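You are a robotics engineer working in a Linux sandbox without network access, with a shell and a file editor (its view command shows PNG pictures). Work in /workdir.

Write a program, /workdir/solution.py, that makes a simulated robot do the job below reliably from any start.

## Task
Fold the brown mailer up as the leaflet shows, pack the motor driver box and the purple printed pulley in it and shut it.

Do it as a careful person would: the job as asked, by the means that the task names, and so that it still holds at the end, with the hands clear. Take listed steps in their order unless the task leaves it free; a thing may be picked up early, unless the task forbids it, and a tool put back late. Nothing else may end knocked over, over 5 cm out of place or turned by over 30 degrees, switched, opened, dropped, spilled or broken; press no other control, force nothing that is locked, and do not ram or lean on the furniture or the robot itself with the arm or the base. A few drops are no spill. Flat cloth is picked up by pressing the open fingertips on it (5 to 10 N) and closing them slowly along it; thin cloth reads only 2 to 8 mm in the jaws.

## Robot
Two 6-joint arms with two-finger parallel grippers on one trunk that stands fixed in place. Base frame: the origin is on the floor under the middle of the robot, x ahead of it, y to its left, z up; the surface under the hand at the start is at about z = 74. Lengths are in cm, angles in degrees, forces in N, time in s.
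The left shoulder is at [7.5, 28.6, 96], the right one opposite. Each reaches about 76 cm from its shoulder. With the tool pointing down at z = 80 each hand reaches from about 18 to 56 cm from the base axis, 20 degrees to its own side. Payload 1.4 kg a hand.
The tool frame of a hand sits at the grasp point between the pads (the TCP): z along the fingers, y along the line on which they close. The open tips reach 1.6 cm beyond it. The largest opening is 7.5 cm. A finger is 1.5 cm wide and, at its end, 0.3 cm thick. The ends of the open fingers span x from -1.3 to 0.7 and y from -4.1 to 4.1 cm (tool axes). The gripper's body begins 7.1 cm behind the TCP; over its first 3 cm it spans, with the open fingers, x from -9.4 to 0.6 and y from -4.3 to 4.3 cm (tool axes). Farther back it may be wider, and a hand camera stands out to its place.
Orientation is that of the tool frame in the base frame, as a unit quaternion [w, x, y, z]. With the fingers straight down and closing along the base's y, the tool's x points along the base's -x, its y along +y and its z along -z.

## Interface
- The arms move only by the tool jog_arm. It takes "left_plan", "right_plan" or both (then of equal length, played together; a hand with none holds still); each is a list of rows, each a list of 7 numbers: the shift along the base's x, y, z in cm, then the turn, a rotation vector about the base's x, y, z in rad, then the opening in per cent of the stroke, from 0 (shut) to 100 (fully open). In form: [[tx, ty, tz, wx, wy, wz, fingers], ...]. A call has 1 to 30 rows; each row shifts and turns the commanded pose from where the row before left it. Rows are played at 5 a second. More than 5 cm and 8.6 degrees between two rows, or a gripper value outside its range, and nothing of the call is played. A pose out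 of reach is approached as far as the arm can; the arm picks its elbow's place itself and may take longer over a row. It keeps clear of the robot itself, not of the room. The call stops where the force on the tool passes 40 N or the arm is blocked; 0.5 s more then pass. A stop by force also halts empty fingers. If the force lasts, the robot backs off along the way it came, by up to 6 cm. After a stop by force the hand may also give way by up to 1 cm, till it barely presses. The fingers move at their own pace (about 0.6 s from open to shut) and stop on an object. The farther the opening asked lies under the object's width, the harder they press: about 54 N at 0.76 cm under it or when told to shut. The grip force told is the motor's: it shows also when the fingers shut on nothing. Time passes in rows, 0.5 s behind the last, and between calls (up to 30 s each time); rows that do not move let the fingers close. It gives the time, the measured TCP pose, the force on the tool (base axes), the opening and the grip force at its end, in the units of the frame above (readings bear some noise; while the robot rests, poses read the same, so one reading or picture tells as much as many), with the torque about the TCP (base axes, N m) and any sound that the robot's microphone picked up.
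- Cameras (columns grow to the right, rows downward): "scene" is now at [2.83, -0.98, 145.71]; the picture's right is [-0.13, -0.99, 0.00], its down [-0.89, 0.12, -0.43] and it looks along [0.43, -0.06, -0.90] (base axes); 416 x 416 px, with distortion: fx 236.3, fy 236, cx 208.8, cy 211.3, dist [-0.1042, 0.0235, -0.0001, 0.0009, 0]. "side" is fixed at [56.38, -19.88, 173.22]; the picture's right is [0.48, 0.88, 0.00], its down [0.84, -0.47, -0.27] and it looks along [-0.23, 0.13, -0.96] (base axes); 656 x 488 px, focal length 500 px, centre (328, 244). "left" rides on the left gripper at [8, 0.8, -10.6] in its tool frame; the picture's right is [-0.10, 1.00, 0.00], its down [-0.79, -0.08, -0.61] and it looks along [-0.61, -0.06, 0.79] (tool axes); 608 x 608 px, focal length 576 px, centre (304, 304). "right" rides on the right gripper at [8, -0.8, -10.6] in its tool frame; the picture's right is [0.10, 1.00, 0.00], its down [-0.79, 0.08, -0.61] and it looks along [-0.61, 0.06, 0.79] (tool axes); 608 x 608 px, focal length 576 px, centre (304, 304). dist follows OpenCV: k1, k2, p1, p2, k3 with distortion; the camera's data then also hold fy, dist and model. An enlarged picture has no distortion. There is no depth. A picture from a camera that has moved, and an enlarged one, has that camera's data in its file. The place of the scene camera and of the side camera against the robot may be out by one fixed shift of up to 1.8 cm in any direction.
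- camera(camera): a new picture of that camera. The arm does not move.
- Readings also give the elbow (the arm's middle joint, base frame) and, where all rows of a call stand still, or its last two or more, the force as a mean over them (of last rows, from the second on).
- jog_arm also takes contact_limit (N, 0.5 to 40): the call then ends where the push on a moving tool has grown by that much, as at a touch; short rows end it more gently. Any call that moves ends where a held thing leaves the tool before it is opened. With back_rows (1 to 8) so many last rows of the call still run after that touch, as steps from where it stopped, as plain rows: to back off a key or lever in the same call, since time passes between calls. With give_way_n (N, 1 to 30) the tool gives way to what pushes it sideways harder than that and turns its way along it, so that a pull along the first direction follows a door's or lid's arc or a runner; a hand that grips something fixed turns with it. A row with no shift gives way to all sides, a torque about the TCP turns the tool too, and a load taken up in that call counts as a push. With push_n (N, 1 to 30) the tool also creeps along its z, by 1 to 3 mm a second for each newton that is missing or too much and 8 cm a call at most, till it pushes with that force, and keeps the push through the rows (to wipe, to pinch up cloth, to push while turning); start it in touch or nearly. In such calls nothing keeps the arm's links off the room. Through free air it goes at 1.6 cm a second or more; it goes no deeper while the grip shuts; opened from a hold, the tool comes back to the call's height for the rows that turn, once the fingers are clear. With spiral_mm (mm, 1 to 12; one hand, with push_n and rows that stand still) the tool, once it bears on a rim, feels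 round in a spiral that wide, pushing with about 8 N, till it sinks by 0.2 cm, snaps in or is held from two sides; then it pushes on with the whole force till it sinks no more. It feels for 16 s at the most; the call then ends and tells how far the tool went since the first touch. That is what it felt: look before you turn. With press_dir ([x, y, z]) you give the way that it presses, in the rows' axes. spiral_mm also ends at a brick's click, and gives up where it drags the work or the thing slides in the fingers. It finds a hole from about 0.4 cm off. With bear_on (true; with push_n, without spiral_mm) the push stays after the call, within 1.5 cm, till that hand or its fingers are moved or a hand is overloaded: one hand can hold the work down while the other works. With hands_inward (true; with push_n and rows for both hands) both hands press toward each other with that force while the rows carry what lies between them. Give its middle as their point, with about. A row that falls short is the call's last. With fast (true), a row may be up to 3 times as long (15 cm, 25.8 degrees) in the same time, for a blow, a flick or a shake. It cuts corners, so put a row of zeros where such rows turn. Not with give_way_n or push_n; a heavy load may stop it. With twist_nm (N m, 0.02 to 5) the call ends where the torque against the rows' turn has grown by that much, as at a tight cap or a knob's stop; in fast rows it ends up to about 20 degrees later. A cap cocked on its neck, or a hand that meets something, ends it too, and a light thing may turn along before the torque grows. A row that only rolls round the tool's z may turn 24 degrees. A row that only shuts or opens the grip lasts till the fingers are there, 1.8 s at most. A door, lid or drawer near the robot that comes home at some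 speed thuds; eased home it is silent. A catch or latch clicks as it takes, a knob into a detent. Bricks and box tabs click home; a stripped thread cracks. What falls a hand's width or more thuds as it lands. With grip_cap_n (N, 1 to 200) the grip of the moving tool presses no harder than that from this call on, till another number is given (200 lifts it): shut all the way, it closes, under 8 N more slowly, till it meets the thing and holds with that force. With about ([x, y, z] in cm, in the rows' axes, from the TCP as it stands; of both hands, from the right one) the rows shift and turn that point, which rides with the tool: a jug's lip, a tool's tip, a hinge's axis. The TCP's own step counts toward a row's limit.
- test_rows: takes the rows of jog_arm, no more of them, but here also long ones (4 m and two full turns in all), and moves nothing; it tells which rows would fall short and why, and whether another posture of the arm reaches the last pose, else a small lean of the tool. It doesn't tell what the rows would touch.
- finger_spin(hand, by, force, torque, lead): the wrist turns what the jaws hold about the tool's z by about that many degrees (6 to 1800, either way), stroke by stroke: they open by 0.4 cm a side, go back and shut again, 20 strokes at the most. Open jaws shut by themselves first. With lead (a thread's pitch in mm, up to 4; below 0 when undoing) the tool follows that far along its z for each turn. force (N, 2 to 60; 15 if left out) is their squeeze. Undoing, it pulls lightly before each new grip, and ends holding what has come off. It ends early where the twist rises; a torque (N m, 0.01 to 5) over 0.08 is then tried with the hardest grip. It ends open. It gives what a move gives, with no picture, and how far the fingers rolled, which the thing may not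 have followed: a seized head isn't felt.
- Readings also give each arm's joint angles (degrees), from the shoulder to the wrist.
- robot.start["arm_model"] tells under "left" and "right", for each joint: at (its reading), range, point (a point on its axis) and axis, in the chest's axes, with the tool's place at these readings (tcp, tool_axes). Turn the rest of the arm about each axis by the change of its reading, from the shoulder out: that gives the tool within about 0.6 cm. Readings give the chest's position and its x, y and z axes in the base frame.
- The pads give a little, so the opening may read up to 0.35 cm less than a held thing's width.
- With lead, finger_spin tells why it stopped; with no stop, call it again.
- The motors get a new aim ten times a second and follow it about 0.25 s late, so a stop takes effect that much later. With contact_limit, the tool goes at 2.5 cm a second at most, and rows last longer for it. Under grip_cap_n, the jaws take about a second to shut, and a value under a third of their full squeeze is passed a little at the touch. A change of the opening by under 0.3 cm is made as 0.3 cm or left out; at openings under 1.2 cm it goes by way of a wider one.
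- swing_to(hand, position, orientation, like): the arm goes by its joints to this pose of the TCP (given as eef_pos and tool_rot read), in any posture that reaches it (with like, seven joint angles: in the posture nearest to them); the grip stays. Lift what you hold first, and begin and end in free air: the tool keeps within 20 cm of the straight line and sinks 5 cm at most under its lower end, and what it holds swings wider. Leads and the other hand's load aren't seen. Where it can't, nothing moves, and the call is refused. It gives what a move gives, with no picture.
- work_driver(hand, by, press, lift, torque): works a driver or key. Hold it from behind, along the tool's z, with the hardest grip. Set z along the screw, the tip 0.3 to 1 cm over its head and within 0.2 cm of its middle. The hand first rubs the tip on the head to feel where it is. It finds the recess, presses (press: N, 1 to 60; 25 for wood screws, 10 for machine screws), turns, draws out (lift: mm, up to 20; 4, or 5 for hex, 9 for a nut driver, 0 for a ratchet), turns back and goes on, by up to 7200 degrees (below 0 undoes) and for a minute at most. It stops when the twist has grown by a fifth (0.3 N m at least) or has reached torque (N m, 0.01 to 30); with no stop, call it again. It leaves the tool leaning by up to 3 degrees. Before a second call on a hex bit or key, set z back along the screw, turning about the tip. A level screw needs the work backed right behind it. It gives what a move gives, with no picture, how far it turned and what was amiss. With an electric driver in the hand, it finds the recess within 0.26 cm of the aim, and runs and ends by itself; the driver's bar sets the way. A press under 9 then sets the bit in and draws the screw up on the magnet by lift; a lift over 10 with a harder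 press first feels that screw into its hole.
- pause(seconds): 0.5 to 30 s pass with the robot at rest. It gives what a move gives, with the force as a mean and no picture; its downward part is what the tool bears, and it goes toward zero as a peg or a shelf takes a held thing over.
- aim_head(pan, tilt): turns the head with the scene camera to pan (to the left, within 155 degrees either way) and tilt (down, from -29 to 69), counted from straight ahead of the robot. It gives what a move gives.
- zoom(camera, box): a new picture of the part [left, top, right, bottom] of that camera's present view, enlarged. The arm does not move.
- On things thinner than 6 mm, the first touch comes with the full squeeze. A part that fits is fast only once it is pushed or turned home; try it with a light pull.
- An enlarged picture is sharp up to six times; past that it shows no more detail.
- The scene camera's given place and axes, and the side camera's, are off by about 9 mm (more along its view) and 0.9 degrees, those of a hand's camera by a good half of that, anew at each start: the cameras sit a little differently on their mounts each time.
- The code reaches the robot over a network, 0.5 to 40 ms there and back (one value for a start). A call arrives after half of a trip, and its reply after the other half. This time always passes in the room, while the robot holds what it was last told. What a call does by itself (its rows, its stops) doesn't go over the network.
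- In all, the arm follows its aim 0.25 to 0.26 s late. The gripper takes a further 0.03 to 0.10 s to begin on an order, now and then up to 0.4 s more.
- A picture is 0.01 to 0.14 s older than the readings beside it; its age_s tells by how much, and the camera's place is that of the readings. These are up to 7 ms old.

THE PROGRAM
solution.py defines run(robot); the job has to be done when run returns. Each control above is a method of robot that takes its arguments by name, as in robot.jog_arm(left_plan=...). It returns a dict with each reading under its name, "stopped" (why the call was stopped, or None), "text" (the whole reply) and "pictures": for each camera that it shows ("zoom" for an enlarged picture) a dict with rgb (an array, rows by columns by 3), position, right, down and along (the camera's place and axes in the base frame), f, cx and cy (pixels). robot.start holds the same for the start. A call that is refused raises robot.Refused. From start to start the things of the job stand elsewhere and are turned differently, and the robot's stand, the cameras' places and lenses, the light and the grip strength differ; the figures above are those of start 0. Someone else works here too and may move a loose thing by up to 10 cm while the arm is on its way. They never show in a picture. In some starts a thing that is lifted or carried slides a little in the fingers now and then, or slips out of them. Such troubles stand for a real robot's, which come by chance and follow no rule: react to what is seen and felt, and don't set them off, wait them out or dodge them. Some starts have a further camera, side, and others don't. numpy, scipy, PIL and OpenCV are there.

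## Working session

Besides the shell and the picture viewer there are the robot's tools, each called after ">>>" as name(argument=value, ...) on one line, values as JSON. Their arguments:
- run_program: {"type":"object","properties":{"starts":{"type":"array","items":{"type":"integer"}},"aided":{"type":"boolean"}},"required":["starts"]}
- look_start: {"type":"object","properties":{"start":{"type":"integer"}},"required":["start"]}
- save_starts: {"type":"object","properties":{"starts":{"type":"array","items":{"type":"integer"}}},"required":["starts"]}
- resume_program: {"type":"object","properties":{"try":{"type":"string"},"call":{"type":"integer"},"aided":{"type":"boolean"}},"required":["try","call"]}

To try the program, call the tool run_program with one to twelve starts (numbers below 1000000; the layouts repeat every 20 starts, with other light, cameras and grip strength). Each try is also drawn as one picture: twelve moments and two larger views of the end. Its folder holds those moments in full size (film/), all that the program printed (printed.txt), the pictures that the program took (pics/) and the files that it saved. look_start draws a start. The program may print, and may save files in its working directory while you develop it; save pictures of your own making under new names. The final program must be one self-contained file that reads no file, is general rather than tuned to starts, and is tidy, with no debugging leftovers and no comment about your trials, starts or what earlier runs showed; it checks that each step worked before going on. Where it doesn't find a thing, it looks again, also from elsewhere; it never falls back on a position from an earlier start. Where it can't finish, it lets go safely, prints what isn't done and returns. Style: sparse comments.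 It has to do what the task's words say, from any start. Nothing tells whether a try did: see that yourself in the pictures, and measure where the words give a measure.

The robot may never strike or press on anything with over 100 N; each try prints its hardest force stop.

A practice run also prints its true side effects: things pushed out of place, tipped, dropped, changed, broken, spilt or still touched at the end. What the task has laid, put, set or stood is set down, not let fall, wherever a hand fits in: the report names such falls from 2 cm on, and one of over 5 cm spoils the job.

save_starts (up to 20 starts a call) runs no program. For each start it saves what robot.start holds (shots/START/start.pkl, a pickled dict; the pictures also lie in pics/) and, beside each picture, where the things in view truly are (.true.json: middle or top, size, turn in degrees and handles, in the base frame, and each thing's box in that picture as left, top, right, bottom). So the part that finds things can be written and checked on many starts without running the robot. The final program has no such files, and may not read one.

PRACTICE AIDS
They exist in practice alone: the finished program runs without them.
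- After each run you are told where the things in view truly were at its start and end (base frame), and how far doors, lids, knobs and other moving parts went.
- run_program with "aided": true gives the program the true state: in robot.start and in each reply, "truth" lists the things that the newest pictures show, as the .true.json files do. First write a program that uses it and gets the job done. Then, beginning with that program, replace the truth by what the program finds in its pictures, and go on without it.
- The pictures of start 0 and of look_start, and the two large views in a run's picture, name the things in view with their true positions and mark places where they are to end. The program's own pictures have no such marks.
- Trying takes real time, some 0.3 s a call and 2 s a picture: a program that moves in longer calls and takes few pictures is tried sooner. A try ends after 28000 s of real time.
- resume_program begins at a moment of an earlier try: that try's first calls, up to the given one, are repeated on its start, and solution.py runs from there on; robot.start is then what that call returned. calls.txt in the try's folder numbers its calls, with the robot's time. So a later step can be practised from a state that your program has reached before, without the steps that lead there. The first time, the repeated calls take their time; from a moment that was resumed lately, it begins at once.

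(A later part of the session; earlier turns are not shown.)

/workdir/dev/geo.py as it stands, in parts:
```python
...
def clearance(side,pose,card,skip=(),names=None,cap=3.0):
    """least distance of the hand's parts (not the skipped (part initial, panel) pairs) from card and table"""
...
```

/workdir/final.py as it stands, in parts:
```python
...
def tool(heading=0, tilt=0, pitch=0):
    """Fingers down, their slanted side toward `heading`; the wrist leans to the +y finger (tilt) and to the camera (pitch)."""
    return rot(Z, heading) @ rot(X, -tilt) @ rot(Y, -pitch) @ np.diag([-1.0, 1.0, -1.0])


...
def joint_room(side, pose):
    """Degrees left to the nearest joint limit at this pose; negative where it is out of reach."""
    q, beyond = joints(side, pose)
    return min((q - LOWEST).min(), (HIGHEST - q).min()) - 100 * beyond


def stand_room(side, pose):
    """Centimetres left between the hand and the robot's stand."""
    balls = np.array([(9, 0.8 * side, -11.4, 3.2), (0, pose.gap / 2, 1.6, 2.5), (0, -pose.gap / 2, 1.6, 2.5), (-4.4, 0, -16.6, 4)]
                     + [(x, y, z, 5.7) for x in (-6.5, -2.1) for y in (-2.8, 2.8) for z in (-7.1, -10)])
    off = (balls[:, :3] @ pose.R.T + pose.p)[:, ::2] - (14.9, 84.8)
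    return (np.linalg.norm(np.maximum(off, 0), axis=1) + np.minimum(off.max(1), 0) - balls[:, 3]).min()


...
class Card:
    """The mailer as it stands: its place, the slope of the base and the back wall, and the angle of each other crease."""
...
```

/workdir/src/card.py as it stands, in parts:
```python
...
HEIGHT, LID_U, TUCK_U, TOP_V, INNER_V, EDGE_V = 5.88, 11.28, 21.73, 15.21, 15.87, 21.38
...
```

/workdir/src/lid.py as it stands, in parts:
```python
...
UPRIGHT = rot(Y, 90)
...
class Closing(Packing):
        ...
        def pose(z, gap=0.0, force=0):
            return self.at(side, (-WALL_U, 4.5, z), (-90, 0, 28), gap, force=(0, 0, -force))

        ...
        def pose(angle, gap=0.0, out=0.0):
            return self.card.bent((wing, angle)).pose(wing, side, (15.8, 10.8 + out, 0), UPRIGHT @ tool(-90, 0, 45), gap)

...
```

```bash
cd /workdir && cat dev/exp.py && cat dev/stub.py && cat src/main.py && cat dev/roll.sh
```

```text
from tools import *
import pack, lid, main
class Everything:
    def __contains__(s,n): return True
class Job(Dev,main.Mailing):
    LOUD=Everything(); PICS=()
    def ears1(s): s.fold_ears(s.lead)
    def nudge1(s): s.right_back(s.lead)
    def raise1(s): s.raise_side(s.lead)
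    def lock1(s): s.lock_side(s.lead)
    def ears2(s):
        s.fold_ears(-s.lead)
    def raise2(s): s.raise_side(-s.lead)
    def lock2(s): s.lock_side(-s.lead)
    def pack1(s): s.let_go_of_box(); s.pack(pack.DRIVER)
    def pack2(s): s.pack(pack.PULLEY)
STAGES=['calibrate','choose_lane','square_up','take_wing','slide_to_work','raise_back','raise_front','set_box','ears1','raise1','nudge1','lock1','change_hands','ears2','raise2','lock2','pack1','pack2','bend_wings','shut']
import sys; sys.path[:0]=['/workdir/dev']
import harness, exp
def run(robot): harness.drive(robot, exp.Job, exp.STAGES, open('/workdir/dev/until').read().strip())
from lid import *


class Mailing(Closing):
    def let_go(self):
        """Sets down what is held, opens the fingers and draws the hands clear."""
        if self.load:
            self.set_down()
        self.arms.move({side: self.arms.read(side)._replace(gap=self.arms.aim[side].gap) for side in NAME}, step=2)
        hands = {side: pose._replace(gap=min(self.arms.read(side).gap + 2.5, OPEN)) for side, pose in self.arms.aim.items()}
        self.arms.move(hands, rest=3, grip_cap_n=200)
        for side in NAME:
            self.arms.move({side: shifted(hands[side], -8 * hands[side].R[:, 2])}, step=2)
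            self.park(side)

    def persist(self, step, *things):
        """Takes a step that begins with empty hands, and anew if it goes wrong."""
        for _ in range(2):
            try:
                return step(*things)
            except Failed as error:
                print(f"Trying again: {error}.")
                self.let_go()
        step(*things)

    def survey(self):
        self.calibrate()
        self.choose_lane()

    def fold_ends(self):
        self.take_wing()
        self.slide_to_work()
        self.raise_back()
        self.raise_front()
        self.set_box()

    def fold_first_side(self):
        self.fold_ears(self.lead)
        self.raise_side(self.lead)
        self.right_back(self.lead)
        self.lock_side(self.lead)

    def fold_second_side(self):
        self.change_hands()
        self.fold_ears(-self.lead)
        self.raise_side(-self.lead)
        self.lock_side(-self.lead)
        self.let_go_of_box()


def run(robot):
    job = Mailing(robot)
    steps = [("find the mailer and the two things", lambda: job.persist(job.survey)),
             ("fold the back and front walls up", job.fold_ends),
             ("fold and lock the first side wall", job.fold_first_side),
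             ("fold and lock the second side wall", job.fold_second_side),
             ("pack the motor driver box", lambda: job.persist(job.pack, DRIVER)),
             ("pack the purple printed pulley", lambda: job.persist(job.pack, PULLEY)),
             ("shut the mailer", lambda: job.persist(job.shut))]
    for k, (_, step) in enumerate(steps):
        try:
            step()
        except Exception as error:
            print(f"Stopped: {error}. Not done: {'; '.join(name for name, _ in steps[k:])}.")
            try:
                job.let_go()
            except robot.Refused:
                print("The hands could not be drawn clear.")
            return
    print("The mailer is folded, packed and shut.")
#!/bin/bash
for d in "$@"; do echo $d; grep -hE 'roll_s|seat_s|knead|click|held thing|=raise[12]|=lock[12]|FAIL' /workdir/runs/$d/log.txt | sed -E 's/^[0-9]+ (roll_|seat_|knead)[s_]([0-9]+): ?(M\S+ )?/\1\2 /; s/roll_//; s/[LR](be|fe)=\S+ //g; s/\| [lr] [^,]*,([^ ]*) e\S+ r\S+ F(\S+) (w\S+).*/(\1 \3)/; s/ *!! [0-9]+ .*held thing.*/SNAP/; s/ *!! [0-9]+ .*heard: ?([a-z, ]*).*/<\1>/; s/[LR](inner|outer|top)=/\1/g; s/^[0-9]+ =raise.*(back=[0-9]+)\?? (front=[0-9]+).*/== \1 \2/; s/inner/i/g; s/outer/o/g; s/top/t/g' | tr '\n' ';' | sed 's/;==/\n==/g' | cut -c1-${W:-1100}; echo; done
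```

```bash
cd /workdir && cat dev/tools.py | head -120; for s in 210 215; do echo == $s; grep -n -E 'crease_tuck|back_stop|fold_tuck|press_home|=bend_wings|shut\?' runs/100_start$s/log.txt | head -32 | cut -c1-230; done
```

```text
from harness import *
from job import *
import job, geo
def true_angles():
    out={}
    for n,t in SPY[0].T.items():
        if 'now' not in t: continue
        w=n.split(); side={'left':LEFT,'right':RIGHT}.get(w[0]); r=' '.join(w[1:] if side else w)
        r={'front wall':'front','back wall':'back','tuck flap':'tuck','lid wing':'wing','outer wall':'outer','wall top':'top','inner wall':'inner'}.get(r,r)
        k=(r,side) if side else r
        if k in PANELS: out[k]=t['now']
    return out
def f1(v,n=1): return ','.join(f'{x:.{n}f}' for x in v)
class Dev:
    """mixin: logs each move, truth-based look"""
    loud=True
    def true_card(s):
        a,b=s.link; t=true_place(); o=b.point(*a.local(t.origin)); A=true_angles(); tilt=SPY[0].T['brown mailer']['tilt']
        if tilt>14 and A.get('front',0)<70: A['base']=tilt; A['back']=A.get('back',0)-tilt; o=o-rot(Z,t.yaw)[:,0]*WALL_U*(1-cos(tilt))
        return Card(o[0],o[1],t.yaw-a.yaw+b.yaw,A)
    def picture(s,point,half):
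        s.view=super().picture(point,half); s.half=half; return s.view
    def look(s,*a):
        f=sys._getframe(1)
        while f.f_code.co_name in('stayed','approach'): f=f.f_back
        tag=f.f_code.co_name; prior=s.card.bent(*a); s.quality=0
        try: return super().look(*a)
        finally:
            c=s.true_card(); v=s.view; os.makedirs('v',exist_ok=True); d=np.linalg.norm(c.place.origin-s.card.place.origin)
            pickle.dump((v.rgb.astype(np.uint8),v.f,v.centre,v.eye,v.axes,c,{k:tuple(s.arms.read(k)) for k in NAME},prior,s.card,a),open(f'v/{SPY[0].n:03d}_{tag}.pkl','wb'))
            off=[f'{geo.pname(k)}{s.card.angles[k]:.0f}/{x:.0f}' for k,x in c.angles.items() if abs(x-s.card.angles[k])>(6 if k in('back','lid','base','tuck') else 12)]
            odd=d>0.6 or s.quality<0.7 or s.half!=26
            log(f"{SPY[0].n} {'LOOK' if odd else 'look'} {tag} d{d:.1f} y{s.card.place.yaw-c.place.yaw:.0f} q{s.quality:.2f}",*(['wide'] if s.half!=26 else []),*off)
    def find(s,kind):
        p=super().find(kind); t=SPY[0].T[kind.name]; a,b=s.link; o=b.point(*a.local(vec(*t['centre'])))
        log(f"{SPY[0].n} find {kind.name[:5]} {f1(p.origin[:2])} off{f1((p.origin-o)[:2])} y{(p.yaw-t['yaw']+a.yaw-b.yaw+90)%180-90:.0f}"); return p
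    def report(s,name,sides):
        a=s.arms; c=s.true_card(); R=s.card.place.R.T; out=[]
        for k in sides:
            r=a.read(k); p=r.p+r.R@(vec(0.6,-k*r.gap/2,1.6) if name[:4] in('fold','ente') else vec(*TIP)); F=R@vec(*a.now[NAME[k]+'_force'])
            if name[:4] in('fold','ente'): T=c.frame('tuck'); out.append('r%.1f,%.1f'%tuple((T.R.T@(p-T.p)-(TUCK_U,0,0))[::2]))
            out.append(f"| {NAME[k][0]} {f1(c.place.local(p))} e{f1(R@a.lag(k))} r{f1(R@np.degrees(turn_between(a.aim[k].R,r.R)),0)} F{f1(F,0)} w{r.gap:.1f} {geo.contacts(k,r,c)}")
        truth(name,' '.join(out))
        with open('rec.pkl','ab') as f: pickle.dump((SPY[0].n,name,c,{k:tuple(a.read(k)) for k in NAME}),f)
    def both(s,goals,*a,**k):
        f=sys._getframe(1)
        if f.f_code.co_name=='go': f=f.f_back
        try: super().both(goals,*a,**k)
        finally:
            name=f.f_code.co_name
            if name in s.LOUD: s.report(f'{name[:6]}{f.f_lineno}',goals)
            if f'{name}{f.f_lineno}' in s.PICS or name in s.PICS: s.pic(name[:6])
    LOUD=(); PICS=()
    def pic(s,name,u=3,v=0,half=22,cams=('scene',)):
        t=true_place(); snap(name,t.point(u,v,3),half,cams)
== 210
302:368 =bend_wings: M34.1,-0.6,-3 back=90? front=89? Lbe=90? Lfe=90 Linner=99 Lwing=90 Louter=90 Ltop=80 Rbe=90 Rfe=90 Rinner=99 Rwing=87 Router=90 Rtop=80 
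306:372 look back_stop d0.3 y-0 q0.87
309:375 look back_stop d0.2 y-1 q0.86
316:383 look crease_tuck d0.2 y-1 q0.87
341:shut? 89,87:239+162 69,91:239+167 49,70:239+181 34,55:237+167 18,39:239+176
350:422 look back_stop d0.2 y-1 q0.80 tuck70/30
353:425 look back_stop d0.3 y-1 q0.82 tuck70/30
372:shut? 90,87:245+159 68,84:245+162 51,64:244+182 35,56:245+162 18,52:208+147
380:456 look back_stop d0.2 y-1 q0.79 tuck64/30
383:459 look back_stop d0.1 y-1 q0.77 tuck64/30
403:shut? 91,88:251+168 68,83:250+177 50,65:252+190 35,56:248+180 19,54:209+178
410:491 look back_stop d0.1 y-1 q0.81 lid45/53 tuck65/30
413:494 look back_stop d0.1 y-0 q0.79 lid45/53 tuck65/30
433:shut? 90,87:260+164 68,85:261+176 52,67:266+198 33,55:252+197 21,47:227+190
441:526 look back_stop d0.3 y-1 q0.81 tuck67/34
444:529 look back_stop d0.2 y-1 q0.79 tuck67/34
447:FAIL shut201 fold_tuck124 travel34 Failed('an arm was stopped on its way')
== 215
303:376 =bend_wings: M35.4,0.5,0 back=90? front=90? Lbe=90? Lfe=90 Linner=98 Lwing=88 Louter=90 Ltop=81 Rbe=90 Rfe=90 Rinner=98 Rwing=88 Router=90 Rtop=81 
307:380 look back_stop d0.3 y-0 q0.87
310:383 look back_stop d0.2 y0 q0.87
317:391 look crease_tuck d0.3 y-1 q0.88
341:shut? 92,88:239+167 69,86:243+162 47,75:240+185 30,56:238+164 22,51:242+156
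343:420 look back_stop d0.2 y-0 q0.94 tuck75/44
346:423 look back_stop d0.2 y0 q0.97 tuck75/44
365:shut? 90,88:228+163 68,89:227+175 54,70:229+186 28,48:221+168 17,41:212+174
372:453 look back_stop d0.2 y-0 q0.89 tuck70/41
375:456 look back_stop d0.2 y0 q0.92 tuck70/41
394:shut? 90,88:232+161 57,75:231+185 54,70:234+188 35,56:233+155 20,40:217+156
401:486 look back_stop d0.1 y0 q0.90 tuck70/41
404:489 look back_stop d0.0 y0 q0.93 tuck70/41
423:shut? 90,86:250+170 70,78:250+187 55,72:249+196 31,47:247+177 18,40:192+150
425:513 look back_stop d0.0 y0 q0.91 tuck72/44
428:516 look back_stop d0.1 y0 q0.92 tuck72/44
447:shut? 90,87:208+173 69,91:208+192 55,72:208+200 31,44:208+179 21,39:199+173
```

```bash
cd /workdir && sed -n 303,341p runs/100_start210/log.txt | cut -c1-200; echo; sed -n 311,341p runs/100_start215/log.txt | cut -c1-200
```

```text
CK bend_wings call 368 clock 542 real 196
369 look shut d0.2 y-1 q0.86
370 look bend_wings d0.2 y-1 q0.86
372 look back_stop d0.3 y-0 q0.87
373 back_s94: | r 8.7,1.3,2.4 e-0.3,0.1,-0.2 r0,-1,1 F-5,-2,0 w3.6 cam/T+0.2
374 back_s95: M33.6,-0.6,-3 | r 7.5,1.2,2.1 e-0.0,-0.0,-0.5 r0,-1,1 F3,-0,-1 w3.6 f-/back*@1 f-/lid0.0@3 cam/T-0.1
375 look back_stop d0.2 y-1 q0.86
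377 crease101: | l 4.3,3.6,17.8 e-0.6,0.4,-0.4 r0,-2,-0 F-3,2,-1 w4.0 
378 crease102: M33.0,-0.4,-5 lid=2 | l 4.8,3.6,17.9 e-0.6,0.4,-0.4 r0,-2,-0 F-2,1,-0 w0.2 f+/tuck*@2 f-/tuck*@2
379 crease103: M33.6,-0.7,-5 z0.2 t2 lid=9 tuck=73 | l 1.8,3.3,16.9 e-0.3,-0.7,1.6 r-2,0,-1 F0,-1,4 w0.2 f-/tuck*@1
380 crease104: M33.3,-1.1,-4 lid=6 tuck=41 | l 2.8,3.8,17.7 e-0.1,0.0,-0.1 r-1,-3,0 F-0,0,-1 w0.2 f+/tuck0.0@2 f-/tuck*@2
381 crease105: lid=1 tuck=35 | l 2.6,3.8,17.5 e-0.4,0.0,-0.3 r-0,-2,-0 F-0,-1,-1 w6.0 
382 crease106: | l 2.4,13.0,17.3 e-0.5,0.2,-0.4 r0,-2,-0 F2,-2,-0 w6.0 
383 look crease_tuck d0.2 y-1 q0.87
385 fold_t125: r3.9,-0.5 | l 2.9,0.1,19.8 e-0.5,0.3,-0.2 r-0,-2,0 F3,-1,2 w7.1 f-/tuck0.1@0
386 fold_t136: M32.2,-1.0,-6 lid=7 tuck=38 r3.5,-0.4 | l 1.5,-0.1,19.0 e0.2,0.2,0.1 r-1,-3,0 F2,-1,1 w7.1 f-/tuck*@0
387 fold_t136: lid=14 tuck=48 r3.5,-0.4 | l -0.4,-0.1,18.0 e0.4,-0.0,0.5 r-1,-4,0 F2,-1,4 w7.1 f-/tuck*@0
388 fold_t136: lid=21 tuck=56 r3.1,-0.4 | l -1.8,-0.2,16.7 e0.3,-0.4,0.7 r-2,-4,-0 F2,0,4 w7.1 f-/tuck0.1@0
389 fold_t136: lid=31 tuck=59 r2.9,-0.4 | l -3.3,-0.1,15.2 e-0.2,-0.4,0.6 r-2,-2,-0 F1,-2,3 w7.1 f-/tuck0.2@0
390 fold_t136: M32.4,-1.1,-6 lid=37 tuck=64 r2.9,-0.4 | l -4.1,-0.0,13.9 e-0.5,-0.5,0.6 r-3,-2,-1 F-1,1,5 w7.1 f-/tuck0.2@0
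391 fold_t136: M33.5,-1.2,-5 lid=45 r2.8,-0.3 | l -5.0,0.0,12.7 e-0.7,-0.7,0.6 r-2,-1,-1 F-1,-2,6 w7.1 f-/tuck0.2@0
392 fold_t136: M33.7,-1.2,-5 lid=52 r2.5,-0.3 | l -5.6,0.1,11.4 e-1.3,-0.7,0.2 r-2,0,-2 F-3,1,5 w7.1 f-/tuck0.1@0
393 fold_t136: M34.2,-1.2,-3 lid=58 r2.3,-0.3 | l -5.8,0.2,10.4 e-1.8,-0.7,-0.1 r-2,1,-2 F-2,-3,4 w6.5 f-/tuck0.1@0
394 fold_t136: M34.6,-1.1,-2 lid=62 r2.0,-0.2 | l -5.8,0.3,9.7 e-2.6,-0.6,-0.5 r-2,2,-3 F-8,5,2 w5.6 f-/tuck*@0
395 fold_t136: M35.4,-1.0,-3 lid=67 tuck=58 r1.6,-0.2 | l -5.8,0.3,9.1 e-3.1,-0.4,-0.9 r-1,4,-3 F-9,4,2 w4.7 f-/tuck*@0
396 fold_t136: M35.7,-1.0,-4 lid=71 r1.1,-0.1 | l -5.6,0.3,8.6 e-3.8,-0.2,-1.4 r-1,5,-3 F-8,1,2 w4.2 f-/tuck*@0
397 fold_t136: lid=78 tuck=36 r-1.0,0.0 | l -4.0,0.4,8.3 e-2.5,-0.1,-1.3 r-0,3,-2 F2,-3,-1 w4.2 f-/lid0.3@0
398 fold_t136: M34.8,-1.0,-5 lid=64 r-3.3,1.7 | l -0.7,0.3,9.3 e-0.0,-0.1,0.1 r-1,-2,-0 F2,-1,1 w4.2 f-/lid0.1@0
399 fold_t136: M33.1,-1.1,-6 lid=70 r-3.2,1.6 | l -1.1,0.3,8.7 e0.6,-0.3,0.7 r-1,-4,0 F3,-2,0 w4.2 f-/lid0.1@0
400 fold_t136: M31.6,-1.3,-8 lid=78 r-3.3,1.6 | l -1.4,0.2,7.9 e0.6,-0.5,1.1 r-2,-4,0 F1,-1,5 w4.2 f-/lid0.1@0
401 press_146: M31.7,-1.5,-7 lid=87 tuck=28 | l 0.1,-0.1,8.2 e1.6,-2.2,3.2 r-6,-8,0 F-2,4,10 w4.1 f-/lid0.1@0
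402 press_147: M29.0,-1.1,-9 | l 1.2,-0.3,7.5 e1.5,-1.5,1.5 r-5,-7,-0 F1,-2,2 w7.0 f-/lid0.2@0
403 press_148: M28.9,-1.1,-9 tuck=22 | l 1.1,-0.4,7.3 e2.7,-2.8,3.8 r-8,-8,0 F0,4,19 w7.0 f-/lid*@0
404 press_149: M27.7,-0.9,-10 lid=62 tuck=27 | l 1.1,0.0,11.3 e-0.4,0.3,-0.8 r-0,-2,-0 F-1,2,-3 w7.0 f-/lid0.2@0
405 press_150: M27.7,-0.8,-10 lid=53 | l 1.5,22.6,12.5 e-0.9,0.3,-0.5 r0,-2,-0 F-3,-1,-0 w7.0 
406 leave_155: | r 15.9,-10.5,4.2 e-0.3,-0.0,-0.4 r-0,-1,1 F7,-0,-2 w3.6 
407 leave_156: | r 7.9,-21.9,11.6 e-0.2,0.5,-0.4 r-0,-0,2 F3,0,-0 w3.6 
408 is_shu160: | l 1.9,22.6,11.7 e-0.5,0.3,-0.3 r-0,-2,-0 F2,0,2 w7.5 
shut? 89,87:239+162 69,91:239+167 49,70:239+181 34,55:237+167 18,39:239+176

385 crease101: M34.6,0.5,1 | l 4.7,3.3,18.2 e-0.4,0.1,-0.0 r1,-0,-0 F0,1,-0 w4.0 
386 crease102: M34.2,0.6,0 tuck=-2 | l 5.1,3.3,18.2 e-0.3,0.1,-0.0 r1,-0,-0 F-1,1,-0 w0.2 f+/tuck0.1@2 f-/tuck*@2
387 crease103: M34.7,0.4,0 lid=8 tuck=74 | l 1.8,3.3,16.9 e-0.2,-0.7,1.6 r-1,2,-0 F1,-2,1 w0.2 f+/tuck0.2@1 f-/tuck*@1
388 crease104: M34.3,0.0,0 tuck=40 | l 2.7,3.7,17.7 e-0.1,-0.1,0.0 r0,-1,1 F-0,1,-0 w0.2 f+/tuck*@2 f-/tuck*@2
389 crease105: lid=1 tuck=36 | l 2.6,3.8,17.6 e-0.2,-0.0,-0.1 r1,-0,0 F1,-1,-1 w6.0 
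390 crease106: | l 2.6,12.7,17.7 e-0.1,-0.2,0.0 r0,0,1 F2,-4,0 w6.0 
391 look crease_tuck d0.3 y-1 q0.88
393 fold_t125: r3.8,-1.3 | l 3.6,-0.1,20.3 e-0.1,0.1,0.2 r1,-0,0 F1,1,1 w7.1 
394 fold_t136: M33.2,-0.1,-1 lid=12 tuck=45 r3.7,-0.1 | l -0.2,-0.3,18.3 e0.6,-0.2,0.6 r0,-2,0 F3,-0,2 w7.1 f-/tuck*@0
395 fold_t136: lid=18 tuck=55 r3.4,-0.1 | l -1.5,-0.3,16.9 e0.6,-0.4,1.0 r-1,-2,0 F3,0,4 w7.1 f-/tuck*@0
396 fold_t136: lid=26 tuck=62 r3.4,-0.1 | l -3.0,-0.2,15.4 e0.3,-0.5,1.0 r-1,-1,-0 F1,-1,3 w7.1 f-/tuck*@0
397 fold_t136: lid=34 tuck=66 r3.3,-0.1 | l -3.9,-0.1,14.0 e-0.2,-0.6,1.0 r-1,-0,-1 F-0,-0,4 w7.1 f-/tuck*@-0
398 fold_t136: M34.6,-0.2,-1 lid=42 tuck=64 r3.2,-0.0 | l -5.0,-0.0,12.7 e-0.3,-0.7,0.9 r-1,-0,-1 F-1,-2,5 w7.1 f-/tuck*@0
399 fold_t136: M34.8,-0.2,0 lid=48 r3.0,-0.0 | l -5.4,0.1,11.5 e-0.9,-0.8,0.8 r-1,1,-1 F1,-2,4 w7.1 f-/tuck*@0
400 fold_t136: M35.2,-0.2,1 lid=53 tuck=68 r2.9,-0.0 | l -5.7,0.2,10.6 e-1.4,-0.8,0.6 r-1,2,-1 F-2,-0,4 w6.5 f-/tuck*@0
401 fold_t136: M35.5,-0.1,1 lid=57 tuck=71 r2.8,0.0 | l -5.8,0.2,9.7 e-2.1,-0.7,0.1 r-1,4,-2 F-5,0,2 w5.7 f-/tuck*@0
402 fold_t136: M35.9,0.0,0 lid=60 tuck=77 r2.5,0.1 | l -5.5,0.2,9.2 e-2.7,-0.6,-0.2 r-0,5,-2 F-6,1,2 w4.7 f-/tuck*@0
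403 fold_t136: M36.4,0.1,-1 lid=63 r2.2,0.1 | l -5.4,0.1,8.8 e-3.2,-0.4,-0.5 r1,6,-2 F-6,0,4 w4.2 f+/lid0.3@0 f-/tuck*@0
404 fold_t136: M36.7,0.1,-2 lid=66 tuck=85 r2.2,0.2 | l -5.2,0.2,8.2 e-3.2,-0.3,-0.9 r1,7,-3 F-7,1,4 w4.2 f+/lid0.3@0 f-/tuck*@0
405 fold_t136: M36.8,0.1,-2 lid=69 tuck=91 r2.2,0.1 | l -5.1,0.2,7.5 e-3.3,-0.2,-1.2 r1,7,-3 F-5,-0,3 w4.2 f+/lid0.3@0 f-/tuck*@0
406 fold_t136: M37.0,0.1,-2 lid=72 r2.2,0.0 | l -5.3,0.2,7.0 e-3.2,-0.2,-1.4 r1,7,-3 F-2,-3,1 w4.2 f-/tuck*@0
407 fold_t136: M37.2,0.0,-3 r2.2,0.1 | l -5.3,0.1,6.6 e-3.2,-0.2,-1.3 r1,7,-3 F-6,-2,4 w4.2 f-/tuck*@0
408 press_146: lid=83 tuck=73 | l -4.6,-0.3,6.2 e-0.2,-1.6,1.4 r-3,-1,-2 F-6,1,7 w4.2 f+/lid*@0 f-/tuck*@0
409 press_147: M36.1,0.0,-4 lid=86 tuck=49 | l -4.6,-0.1,6.5 e0.1,-0.5,0.7 r-0,-1,-1 F-5,2,3 w7.0 f+/lid*@0
410 press_148: tuck=37 | l -4.7,-0.3,6.2 e1.3,-2.0,2.9 r-4,-4,-0 F-4,3,14 w7.0 f+/lid*@0
411 press_149: M35.5,-0.1,-3 lid=57 tuck=44 | l -3.5,-0.7,11.7 e-0.1,0.1,-0.4 r1,-0,0 F1,1,-1 w7.0 f-/tuck*@0
412 press_150: M35.4,0.0,-3 lid=52 | l -1.9,21.8,12.9 e-0.3,0.1,-0.1 r1,-0,-0 F-2,-2,0 w7.0 
413 leave_155: M35.2,0.0,-3 | r 9.1,-11.6,4.0 e-0.4,0.3,-0.5 r-0,0,0 F2,0,-1 w3.6 
414 leave_156: | r 2.3,-22.9,11.7 e-0.3,0.3,-0.2 r-1,1,1 F3,1,-0 w3.6 
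415 is_shu160: | l -1.5,21.7,12.2 e-0.1,0.0,0.2 r1,-1,-0 F0,-0,0 w7.5 
shut? 92,88:239+167 69,86:243+162 47,75:240+185 30,56:238+164 22,51:242+156
```

```bash
cd /workdir && for s in 216 211; do echo == $s; n=$(grep -n '=bend_wings' runs/100_start$s/log.txt | cut -d: -f1); tail -n +$((n+8)) runs/100_start$s/log.txt | head -36 | cut -c1-180; done
```

```text
== 216
408 crease101: | r 4.8,-3.9,18.3 e-0.2,-0.5,0.0 r-0,-0,0 F-4,-2,-1 w4.0 
409 crease102: M32.7,0.8,2 | r 5.0,-3.8,18.3 e-0.1,-0.5,0.0 r-0,-1,0 F-1,-1,0 w0.2 f+/tuck*@2 f-/tuck*@2
410 crease103: M32.8,1.3,1 lid=6 tuck=77 | r 2.2,-4.0,16.7 e0.0,0.4,1.3 r2,0,-0 F-1,1,10 w0.2 f+/tuck*@1 f-/tuck*@2
411 crease104: M32.8,1.4,2 tuck=41 | r 2.8,-4.1,17.9 e0.2,-0.2,0.2 r0,-2,-1 F0,-1,-0 w0.2 f+/tuck*@2 f-/tuck*@2
412 crease105: M32.7,1.4,2 lid=2 tuck=37 | r 2.6,-4.2,17.6 e-0.1,-0.2,-0.1 r-0,-1,-0 F0,1,1 w6.0 
413 crease106: | r 2.5,-13.1,17.9 e-0.0,-0.1,0.2 r-0,-1,-0 F1,2,0 w6.0 
414 look crease_tuck d0.2 y-1 q0.84
416 fold_t125: r3.9,-1.4 | r 3.6,-0.3,20.4 e-0.2,-0.4,0.3 r-0,-1,-0 F0,-0,-0 w7.1 
417 fold_t136: M31.6,1.6,3 lid=6 r3.8,-0.2 | r 1.6,-0.2,19.3 e0.3,-0.2,0.3 r0,-2,-0 F4,3,4 w7.1 f-/tuck*@1
418 fold_t136: M31.5,1.6,3 lid=10 tuck=50 r3.7,-0.3 | r -0.0,-0.2,18.3 e0.5,-0.0,0.8 r1,-2,-0 F5,3,3 w7.1 f-/tuck*@0
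419 fold_t136: lid=16 tuck=64 r3.6,-0.2 | r -1.3,-0.2,16.9 e0.6,0.2,1.1 r2,-3,-0 F2,1,4 w7.1 f-/tuck*@0
420 fold_t136: lid=24 tuck=71 r3.6,-0.2 | r -2.8,-0.2,15.3 e0.2,0.3,1.0 r1,-2,0 F0,1,4 w7.1 f-/tuck*@0
421 fold_t136: lid=29 tuck=79 r3.4,-0.2 | r -3.4,-0.3,14.0 e-0.0,0.4,1.1 r2,-1,1 F0,1,4 w7.1 f-/tuck*@0
422 fold_t136: M32.7,1.7,4 lid=38 r3.5,-0.2 | r -4.6,-0.2,12.7 e-0.4,0.7,1.0 r2,-1,1 F-5,-5,1 w7.1 f-/tuck*@0
423 fold_t136: M32.9,1.7,3 lid=43 tuck=82 r3.4,-0.1 | r -4.9,-0.3,11.6 e-0.7,0.6,0.9 r2,0,1 F-0,0,6 w7.1 f-/tuck*@0
424 fold_t136: M33.1,1.7,3 lid=47 tuck=87 r3.4,-0.1 | r -5.0,-0.3,10.6 e-1.1,0.6,0.7 r2,1,1 F-2,-0,3 w6.5 f-/tuck*@0
425 fold_t136: M33.3,1.8,2 tuck=98 r3.4,-0.1 | r -4.6,-0.5,10.0 e-1.3,0.6,0.6 r2,2,2 F-5,-0,3 w5.6 f-/tuck*@0
426 fold_t136: M33.4,1.8,1 tuck=108 r3.5,-0.0 | r -4.0,-0.6,9.6 e-1.3,0.6,0.5 r2,1,2 F-3,1,3 w4.7 f-/tuck*@0
427 fold_t136: M33.5,1.8,1 tuck=116 r3.7,-0.1 | r -3.7,-0.5,9.4 e-1.1,0.6,0.6 r2,1,2 F-3,-0,4 w4.2 f+/lid0.1@0 f-/tuck*@0
428 fold_t136: M33.5,1.9,0 lid=44 tuck=127 r4.6,-0.1 | r -2.9,-0.6,8.8 e-0.3,0.7,0.7 r2,-1,1 F-1,0,3 w4.2 f+/lid0.0@0 f-/tuck*@0
429 fold_t136: lid=47 r4.6,-0.3 | r -3.2,-0.4,8.3 e0.1,0.8,0.9 r2,-1,1 F3,3,2 w4.2 f+/lid*@0 f-/tuck0.1@0
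430 fold_t136: M33.4,1.9,0 r4.7,-0.2 | r -3.1,-0.5,8.0 e0.6,0.6,1.3 r3,-2,-0 F-0,2,1 w4.2 f+/lid0.1@0 f-/tuck*@0
431 fold_t136: M33.3,1.8,0 lid=54 r4.6,-0.3 | r -3.5,-0.4,7.3 e0.8,0.6,1.6 r3,-3,-0 F4,1,2 w4.2 f+/lid*@0 f-/tuck0.2@0
   !! 432 ['stopped in row 6 (right hand): the held thing left the tool; the commanded pose is now the measured one']
433 press_146: M33.1,1.6,0 lid=77 tuck=119 | r -2.6,-0.2,6.7 e0.9,1.7,1.8 r4,-3,1 F-1,1,5 w4.1 f+/lid*@0 f-/front*@1 f-/tuck*@0
434 press_147: M31.7,1.2,-1 lid=71 tuck=102 | r -2.0,0.0,7.2 e1.7,0.9,1.3 r2,-4,1 F-1,-2,3 w7.0 f+/lid*@0 f-/tuck0.3@0
435 press_148: lid=87 Rwing=89 tuck=92 | r -2.2,0.1,6.1 e2.8,2.2,2.8 r5,-6,-0 F0,-1,11 w7.0 f+/lid*@-0 f-/front0.3@1 f-/tuck0.3@0
436 press_149: M31.7,1.3,-1 | r -3.1,-0.1,11.4 e-0.0,-0.6,-0.6 r-1,1,-0 F-0,1,-2 w7.0 
437 press_150: | r 0.1,-22.2,12.4 e-0.3,-0.4,-0.6 r-1,1,-0 F-3,1,-1 w7.0 
438 leave_155: | l 10.0,12.6,4.3 e-0.3,-0.1,-0.3 r0,1,0 F-4,-1,-0 w3.6 
439 leave_156: | l 0.8,23.1,12.0 e-0.0,-0.1,0.0 r-0,0,-0 F3,-1,-0 w3.6 
440 is_shu160: | r 0.4,-22.1,11.7 e0.0,-0.3,-0.3 r-1,0,0 F-0,-2,1 w7.5 
shut? 86,87:224+143 70,89:225+138 53,70:223+122 32,54:222+120 21,41:223+125
443 look is_shut d0.4 y0 q0.86
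445 =shut: M31.7,1.3,-1 back=91? front=89? Lbe=90 Lfe=90 Linner=99 Lwing=89 Louter=90 Ltop=80 lid=88? Rbe=90? Rfe=90 Rinner=98 Rwing=89 Router=90 Rtop=81 tuck=92? 
CK shut call 445 clock 650 real 99
== 211
364 crease101: | l 4.7,3.7,18.3 e-0.3,0.3,0.1 r1,-0,-0 F-3,2,-2 w4.0 
365 crease102: M33.9,-0.2,0 | l 4.8,3.6,18.4 e-0.2,0.1,0.1 r1,-1,-0 F0,1,1 w0.2 f+/tuck*@2 f-/tuck0.1@2
366 crease103: M34.0,-0.4,1 lid=2 tuck=80 | l 2.9,3.9,16.9 e-0.0,-0.3,1.4 r-3,-2,1 F1,1,5 w0.2 f+/tuck0.1@2 f-/tuck*@2
367 crease104: M34.0,-0.7,1 tuck=41 | l 3.4,3.9,18.1 e-0.1,-0.0,0.3 r0,-2,1 F-1,1,-0 w0.2 f+/tuck*@2 f-/tuck*@2
368 crease105: tuck=39 | l 3.1,4.0,17.8 e-0.4,0.1,-0.0 r1,-1,1 F-0,1,-0 w6.0 
369 crease106: | l 3.4,12.9,17.8 e-0.1,0.0,-0.0 r1,-0,1 F2,-2,-0 w6.0 
370 look crease_tuck d0.1 y-0 q0.89
372 fold_t125: r4.4,-0.5 | l 2.5,0.1,20.2 e0.0,0.2,0.3 r1,-1,0 F-0,-0,0 w7.0 f-/tuck0.1@0
373 fold_t136: M33.7,-0.8,-1 lid=7 tuck=43 r4.3,-0.2 | l 0.6,0.1,19.2 e0.1,0.0,0.3 r1,-1,0 F2,-1,2 w7.0 f-/tuck*@0
374 fold_t136: lid=12 tuck=55 r4.3,-0.2 | l -1.1,0.0,18.0 e0.4,-0.1,0.5 r-0,-2,0 F3,-1,3 w7.0 f-/tuck*@0
375 fold_t136: lid=19 tuck=62 r4.3,-0.2 | l -2.6,0.0,16.7 e0.5,-0.3,0.7 r-0,-2,1 F2,1,3 w7.0 f-/tuck*@0
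376 fold_t136: lid=26 tuck=66 r4.3,-0.3 | l -3.8,0.0,15.3 e0.2,-0.4,0.8 r-1,-2,0 F2,-1,3 w7.0 f-/tuck0.1@0
377 fold_t136: lid=32 tuck=70 r4.1,-0.2 | l -4.6,0.1,14.0 e-0.2,-0.5,0.8 r-1,-1,-0 F-0,0,5 w7.0 f-/tuck0.1@0
378 fold_t136: M34.0,-0.8,0 lid=36 tuck=76 r4.0,-0.2 | l -4.8,0.1,13.0 e-0.4,-0.8,1.0 r-2,-0,-1 F-3,3,3 w7.0 f-/tuck*@0
379 fold_t136: lid=39 tuck=86 r3.9,-0.2 | l -4.7,0.2,11.9 e-0.6,-0.7,1.0 r-1,0,-1 F-2,1,4 w7.0 f-/tuck*@0
380 fold_t136: M34.2,-0.9,1 lid=44 tuck=93 r3.9,-0.2 | l -5.0,0.3,10.5 e-0.8,-0.8,0.6 r-1,1,-1 F-1,1,4 w6.5 f-/tuck0.1@0
381 fold_t136: M34.3,-0.9,1 tuck=99 r3.9,-0.2 | l -4.7,0.3,10.0 e-1.0,-0.8,0.5 r-1,1,-1 F-2,-0,4 w5.6 f-/tuck*@0
382 fold_t136: M34.4,-0.9,2 tuck=106 r3.9,-0.1 | l -4.3,0.3,9.7 e-1.2,-0.9,0.6 r-1,1,-1 F-3,0,2 w4.7 f+/lid0.1@0 f-/tuck*@0
383 fold_t136: M34.5,-0.9,2 lid=47 tuck=113 r3.8,-0.2 | l -3.9,0.2,9.5 e-1.0,-0.9,0.7 r-2,1,-1 F-4,2,3 w4.3 f+/lid*@0 f-/tuck*@0
384 fold_t136: tuck=122 r4.1,-0.2 | l -3.5,0.2,8.8 e-0.5,-0.9,0.7 r-2,-0,-1 F-1,-1,4 w4.2 f+/lid*@0 f-/tuck0.1@0
385 fold_t136: M34.5,-0.9,3 lid=52 r4.1,-0.3 | l -3.7,0.2,8.2 e-0.2,-0.9,0.7 r-2,-1,-0 F-2,3,3 w4.2 f+/lid*@0 f-/tuck0.1@0
386 fold_t136: lid=54 r4.2,-0.4 | l -3.9,0.2,7.8 e-0.0,-0.9,1.0 r-2,-1,-0 F-0,-0,3 w4.2 f+/lid*@0 f-/tuck0.2@0
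387 fold_t136: lid=59 r4.1,-0.4 | l -4.1,0.1,7.1 e0.1,-0.8,1.2 r-2,-2,0 F-0,-0,3 w4.2 f+/lid*@0 f-/tuck0.2@0
   !! 388 ['stopped in row 6 (left hand): the held thing left the tool; the commanded pose is now the measured one']
389 press_146: M34.6,-0.9,2 lid=77 Rwing=89 tuck=112 | l -3.3,-0.1,6.8 e0.8,-2.1,1.9 r-5,-3,-1 F-5,2,9 w4.0 f+/lid*@0 f-/front*@1 f-/tuck0.1@0
390 press_147: M34.1,-0.4,2 lid=84 tuck=95 | l -4.1,0.0,6.6 e1.0,-0.7,0.7 r-1,-3,-1 F-2,3,3 w7.0 f+/lid*@0
391 press_148: lid=92 tuck=88 | l -4.1,-0.1,5.8 e2.3,-2.1,2.4 r-5,-6,-0 F-1,3,13 w7.0 f+/lid*@0
392 press_149: M34.1,-0.5,2 | l -4.6,-0.2,11.5 e-0.1,0.5,-0.5 r1,0,-0 F-2,2,-2 w7.0 
393 press_150: | l -1.5,21.9,12.3 e-0.2,0.1,-0.6 r1,1,-0 F-1,-1,1 w7.0 
394 leave_155: | r 8.5,-12.8,4.4 e-0.4,-0.2,-0.2 r0,1,-0 F-6,1,-1 w3.6 
395 leave_156: | r -0.6,-22.9,11.8 e-0.2,0.3,-0.2 r0,1,0 F3,-0,1 w3.6 
396 is_shu160: | l -1.3,21.9,11.7 e-0.0,0.2,-0.3 r0,0,-1 F1,0,0 w7.5 
shut? 90,86:229+152 64,75:229+129 47,70:228+119 28,54:227+109 21,56:196+111
399 look is_shut d0.1 y1 q0.93
401 =shut: M34.1,-0.5,2 back=91? front=89? Lbe=90 Lfe=90 Linner=98 Lwing=91 Louter=90 Ltop=81 lid=92? Rbe=90 Rfe=90 Rinner=99 Rwing=89 Router=90 Rtop=80 tuck=88? 
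CK shut call 401 clock 569 real 109
```

```bash
cd /workdir && cat dev/geo.py | head -80; sed -n 1,200p src/view.py | grep -n "^def \|^class \|    def " ; grep -n "def follow" -A32 src/*.py | cut -d- -f3- | cut -c1-170; grep -n "def gauge" -A22 src/*.py | cut -d- -f3- | cut -c1-170
```

```text
from card import *
from scipy.spatial import ConvexHull
def box(x0,x1,y0,y1,z0,z1): return np.array([(x,y,z) for x in(x0,x1) for y in(y0,y1) for z in(z0,z1)],float)
def cyl(c,r,z0,z1): return np.array([(c[0]+r*cos(a),c[1]+r*sin(a),z) for a in range(0,360,30) for z in(z0,z1)],float)
def parts(side,gap):
    P={}
    for n,s in(('f+',side),('f-',-side)):
        P[n]=np.array([(x,s*(gap/2+y),z) for z,xs,t in((1.6,(-.6,.65),.3),(-5.0,(-6.5,.65),2.1),(-7.1,(-8.4,.65),2.1)) for x in xs for y in(0,t)])
    P['body']=box(-9.4,.6,-4.5,4.5,-10.1,-7.1); P['motor']=cyl((-4.42,0),3.2,-20,-10.1)
    P['cam']=box(7,11.2,.8*side-2.1,.8*side+2.1,-13.6,-9.4); P['rod']=box(-1,8,-.8,.8,-14,-12.5)
    return P
def faces(V):
    h=ConvexHull(V,qhull_options='QJ'); return V[h.simplices]
def cloud(V,d):
    out=[]
    for a,b,c in faces(V):
        n=int(max(np.linalg.norm(b-a),np.linalg.norm(c-a),np.linalg.norm(c-b))/d)+1
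        i,j=np.mgrid[0:n+1,0:n+1].reshape(2,-1); k=i+j<=n
        out.append(a+np.outer(i[k]/n,b-a)+np.outer(j[k]/n,c-a))
    P=np.vstack(out); return P[np.unique((P/d*1.5).round(),axis=0,return_index=True)[1]]
_C={}
def clouds(side,gap):
    k=side,round(gap,1)
    if k not in _C: _C[k]={n:cloud(V,.3 if n[0]=='f' else .7) for n,V in parts(*k).items()}
    return _C[k]
def pname(k): return k if isinstance(k,str) else 'RxL'[k[1]+1]+''.join(w[0] for w in k[0].split()[:-1])+k[0].split()[-1]
def pdist(outline,L):
    a=np.array(outline); b=np.roll(a,-1,0); uv=L[:,None,:2]
    t=np.clip(((uv-a)*(b-a)).sum(2)/(((b-a)**2).sum(1)+1e-9),0,1)
    e=np.linalg.norm(uv-a-t[...,None]*(b-a),axis=2).min(1)*~inside(outline,L)
    return np.hypot(e,np.maximum(np.abs(L[:,2])-THICK/2,0))
def contacts(side,pose,card,near=.35):
    out=[]
    for n,C in clouds(side,pose.gap).items():
        W=C@pose.R.T+pose.p
        if W[:,2].min()<TABLE+near: out.append(f'{n}/T{W[:,2].min()-TABLE:+.1f}')
        for (k,p),R,t in zip(PANELS.items(),card.R,card.t):
            L=(W-t)@R; m=np.abs(L[:,2])<near+.2
            if not m.any(): continue
            d=pdist(p[3],L[m])
            if d.min()<near:
                hit=d<=d.min()+.03; c=C[m][hit]
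                out.append(f"{n}/{pname(k)}"+(f"{d.min():.1f}" if d.min()>.04 else '*')+f"@{1.6-c[:,2].mean():.0f}")
    return ' '.join(out)
def clearance(side,pose,card,skip=(),names=None,cap=3.0):
    """least distance of the hand's parts (not the skipped (part initial, panel) pairs) from card and table"""
    best=(cap,'')
    for n,C in clouds(side,pose.gap).items():
        if names and n[0] not in names: continue
        W=C@pose.R.T+pose.p
        if (n[0],'T') not in skip: best=min(best,(W[:,2].min()-TABLE,n+'/T'))
        for (k,p),R,t in zip(PANELS.items(),card.R,card.t):
            if (n[0],k) in skip: continue
            L=(W-t)@R; o=np.array(p[3]); m=(np.abs(L[:,2])<best[0]+.15)&(L[:,:2]>o.min(0)-best[0]).all(1)&(L[:,:2]<o.max(0)+best[0]).all(1)
            if m.any(): best=min(best,(pdist(p[3],L[m]).min(),n+'/'+pname(k)))
    return best
def render(card,hands,az,el,size=330,half=17,centre=(2,0,6),txt='',extra=()):
    pl=card.place; R=pl.R@rot(Z,az)@rot(Y,el); look,left,up=R.T; c=pl.point(*centre); k=size/2/half
    im=np.full((size,size,3),235,np.uint8); zb=np.full((size,size),1e9,np.float32)
    def pr(P): d=P-c; return np.c_[size/2-k*d@left,size/2-k*d@up,d@look]
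    yy,xx=np.mgrid[:size,:size]
    def poly(P,col,edge=True):
        Q=pr(P); n=sum(np.cross(P[i]-P[0],P[i+1]-P[0]) for i in range(1,len(P)-1)); n=n/(np.linalg.norm(n)+1e-9)
        m=np.zeros((size,size),np.uint8); pts=[(Q[:,:2]*8).round().astype(np.int32)]; cv2.fillPoly(m,pts,1,shift=3)
        if edge: cv2.polylines(m,pts,True,2,1,shift=3)
        co=np.linalg.lstsq(np.c_[Q[:,:2],np.ones(len(Q))],Q[:,2],rcond=None)[0]
        z=np.clip(co[0]*xx+co[1]*yy+co[2],Q[:,2].min(),Q[:,2].max()); w=(m>0)&(z<zb+.02); zb[w]=z[w]
        im[w]=np.array(col)*(.55+.45*abs(n@(look*.6-up*.64+left*.48))); im[w&(m==2)]=(30,40,60)
    poly(np.array([pl.point(u,v,-.05) for u,v in((-17,-35),(32,-35),(32,35),(-17,35))]),(215,215,215),False)
    for o in card.outlines(): poly(o,(110,170,225))
    for side,pose in hands.items():
        for n,V in parts(side,pose.gap).items():
            for f in faces(V): poly(f@pose.R.T+pose.p,{'f+':(80,190,80),'f-':(200,120,60)}.get(n,(140,140,140)),False)
    for V in extra:
        for f in faces(V): poly(f,(200,80,180),False)
    cv2.putText(im,txt,(3,14),0,.45,(0,0,200),1,cv2.LINE_AA); return im
def sheet(ims,cols,path='/workdir/v/a.png'):
    ims=list(ims)+[ims[0]*0]*(-len(ims)%cols)
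    cv2.imwrite(path,np.vstack([np.hstack(ims[i:i+cols]) for i in range(0,len(ims),cols)]))
4:class View:
7:    def __init__(self, picture, gains=1.0):
16:    def tint(self, gains):
23:    def table_colours(self):
29:    def moved(self, shift, turn):
34:    def project(self, points):
38:    def on_plane(self, pixels, z):
43:    def scale(self, points):
47:    def overhead(self, image, middle, n, cell):
53:    def outline(self, card):
59:    def discount(self, hands, backdrop):
73:    def without(self, card):
78:    def holds(self, pixels, margin=2):
84:def sample(image, pixels):
89:class Edges:
92:    def __init__(self, view, card):
117:    def strengths(self, offsets):
127:    def find(self, reach):
137:    def misfit(self, view, card):
142:def fit(model, start, spread, reaches, guess=None, trust=0.0):
151:        def misfit(x):
164:def cover(view, card):
169:def follow(view, card, spreads, slide=1.0):
173:    def model(x):
185:def gauge(view, card, crease):
187:    def rating(by):
src/view.py:169:def follow(view, card, spreads, slide=1.0):
    """Fits the card's place, and the creases in `spreads`, to a view; also gives how clearly its edges show there."""
    spread = vec(slide, slide, 3 * slide, *spreads.values())

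    def model(x):
        return card.changed(x[:3], {name: card.angles[name] + by for name, by in zip(spreads, x[3:])})

    x = np.zeros(len(spread))
    for size in (0.7, 0.7, 0.35):
        for way in np.diag(spread):
            tries = x + np.outer(vec(0, -1, 1, -2, 2) * size, way)
            x = max(tries, key=lambda t: cover(view, model(t)) - 2 * np.sum((t / spread) ** 2))
    x, quality = fit(lambda x: [(view, model(x))], np.zeros(len(x)), spread, (1.0, 0.7, 0.5, 0.35, 0.25), x, 0.1)
    return model(x), quality


def gauge(view, card, crease):
    """The angle at which a crease best explains the view; where little shows, the one it has."""
    def rating(by):
        bent = card.changed(angles={crease: card.angles[crease] + by})
        return cover(view, bent) + 1.5 * (Edges(view, bent).find(0.2) - 0.6).sum() - 2 * min((by / 8) ** 2, 2)

    lowest = -36 if "ear" in crease[0] else -4
    return card.angles[crease] + max((by for by in range(-132, 100, 4) if lowest <= card.angles[crease] + by < 110), key=rating)
src/view.py:185:def gauge(view, card, crease):
    """The angle at which a crease best explains the view; where little shows, the one it has."""
    def rating(by):
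        bent = card.changed(angles={crease: card.angles[crease] + by})
        return cover(view, bent) + 1.5 * (Edges(view, bent).find(0.2) - 0.6).sum() - 2 * min((by / 8) ** 2, 2)

    lowest = -36 if "ear" in crease[0] else -4
    return card.angles[crease] + max((by for by in range(-132, 100, 4) if lowest <= card.angles[crease] + by < 110), key=rating)
```

```bash
cd /workdir/dev && cat > t_pinch.py <<'E'
import sys; sys.path[:0]=['/workdir/src','/workdir/dev']
from lid import *
import geo
A={'back':90,'front':90}
for s in NAME: A.update({('front ear',s):90,('back ear',s):90,('outer',s):90,('top',s):80,('inner',s):99,('wing',s):88})
for lid in (2,50):
  for pitch,r,v in ((28,1.8,3.5),(45,2.2,3.5),(55,2.6,4),(62,2.8,4.5),(75,3.2,4.5)):
    out=[]
    for tuck in (0,36,78,90,100,110,120):
        c=Card(34,0,0,{**A,'lid':lid,'tuck':tuck})
        p=c.pose('tuck',LEFT,(TUCK_U+r,v,0),UPRIGHT@tool(-90,0,pitch),0.28)
        cl=geo.clearance(LEFT,p,c,skip=(('f','tuck'),))
        out.append(f"{tuck}: j{joint_room(LEFT,p):.0f} s{stand_room(LEFT,p):.0f} c{cl[0]:.1f}{cl[1][:4]}")
    print(lid,pitch,' | '.join(out))
E
python3 t_pinch.py
```

```text
2 28 0: j37 s21 c1.5f+/l | 36: j46 s14 c1.4f-/l | 78: j6 s5 c1.4f-/l | 90: j-24 s3 c1.4f-/l | 100: j-43 s1 c1.3f-/l | 110: j-55 s2 c1.1f-/l | 120: j-62 s3 c0.0body
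2 45 0: j50 s20 c1.7f+/l | 36: j35 s14 c1.7f-/l | 78: j-5 s5 c1.6f-/l | 90: j-32 s4 c0.9f-/L | 100: j-47 s3 c0.5f-/L | 110: j-57 s3 c0.0f-/L | 120: j-63 s4 c0.0body
2 55 0: j40 s20 c2.1f+/l | 36: j31 s14 c2.0f-/l | 78: j-10 s5 c1.6f-/L | 90: j-35 s4 c0.5f-/L | 100: j-48 s4 c0.0f-/L | 110: j-57 s4 c0.0f-/L | 120: j-62 s5 c0.0body
2 62 0: j32 s20 c2.2f-/l | 36: j28 s14 c2.1f-/l | 78: j-13 s6 c1.4f-/L | 90: j-35 s5 c0.5f-/L | 100: j-47 s5 c0.0f-/L | 110: j-56 s5 c0.0f-/L | 120: j-60 s5 c0.0body
2 75 0: j20 s19 c2.6f+/l | 36: j26 s14 c2.5f-/l | 78: j-13 s7 c1.2f-/L | 90: j-29 s6 c0.4f-/L | 100: j-39 s7 c0.0f-/L | 110: j-46 s6 c0.0f-/L | 120: j-51 s6 c0.0f+/L
50 28 0: j23 s4 c1.5f+/l | 36: j-27 s-4 c1.4f-/l | 78: j-77 s-3 c-3.9moto | 90: j-78 s-1 c-7.1moto | 100: j-78 s1 c-9.1moto | 110: j-77 s3 c-10.6moto | 120: j-76 s5 c-11.4moto
50 45 0: j10 s4 c1.7f+/l | 36: j-46 s-4 c1.7f-/l | 78: j-78 s-3 c-2.8moto | 90: j-78 s-1 c-5.7moto | 100: j-78 s1 c-7.6moto | 110: j-78 s3 c-9.0moto | 120: j-77 s5 c-9.8moto
50 55 0: j5 s4 c2.1f+/l | 36: j-57 s-4 c2.0f-/l | 78: j-79 s-2 c-1.7moto | 90: j-79 s-1 c-4.3moto | 100: j-78 s1 c-6.1moto | 110: j-78 s3 c-7.4moto | 120: j-78 s5 c-8.2moto
50 62 0: j2 s4 c2.2f+/l | 36: j-63 s-3 c2.1f-/l | 78: j-79 s-2 c-1.0body | 90: j-79 s-0 c-3.1moto | 100: j-78 s1 c-4.8moto | 110: j-78 s3 c-5.9moto | 120: j-78 s6 c-6.6moto
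50 75 0: j2 s4 c2.6f-/l | 36: j-60 s-2 c2.5f-/l | 78: j-73 s-1 c-0.2body | 90: j-73 s1 c-1.9body | 100: j-72 s2 c-2.8body | 110: j-72 s4 c-3.2body | 120: j-71 s6 c-3.2moto
```

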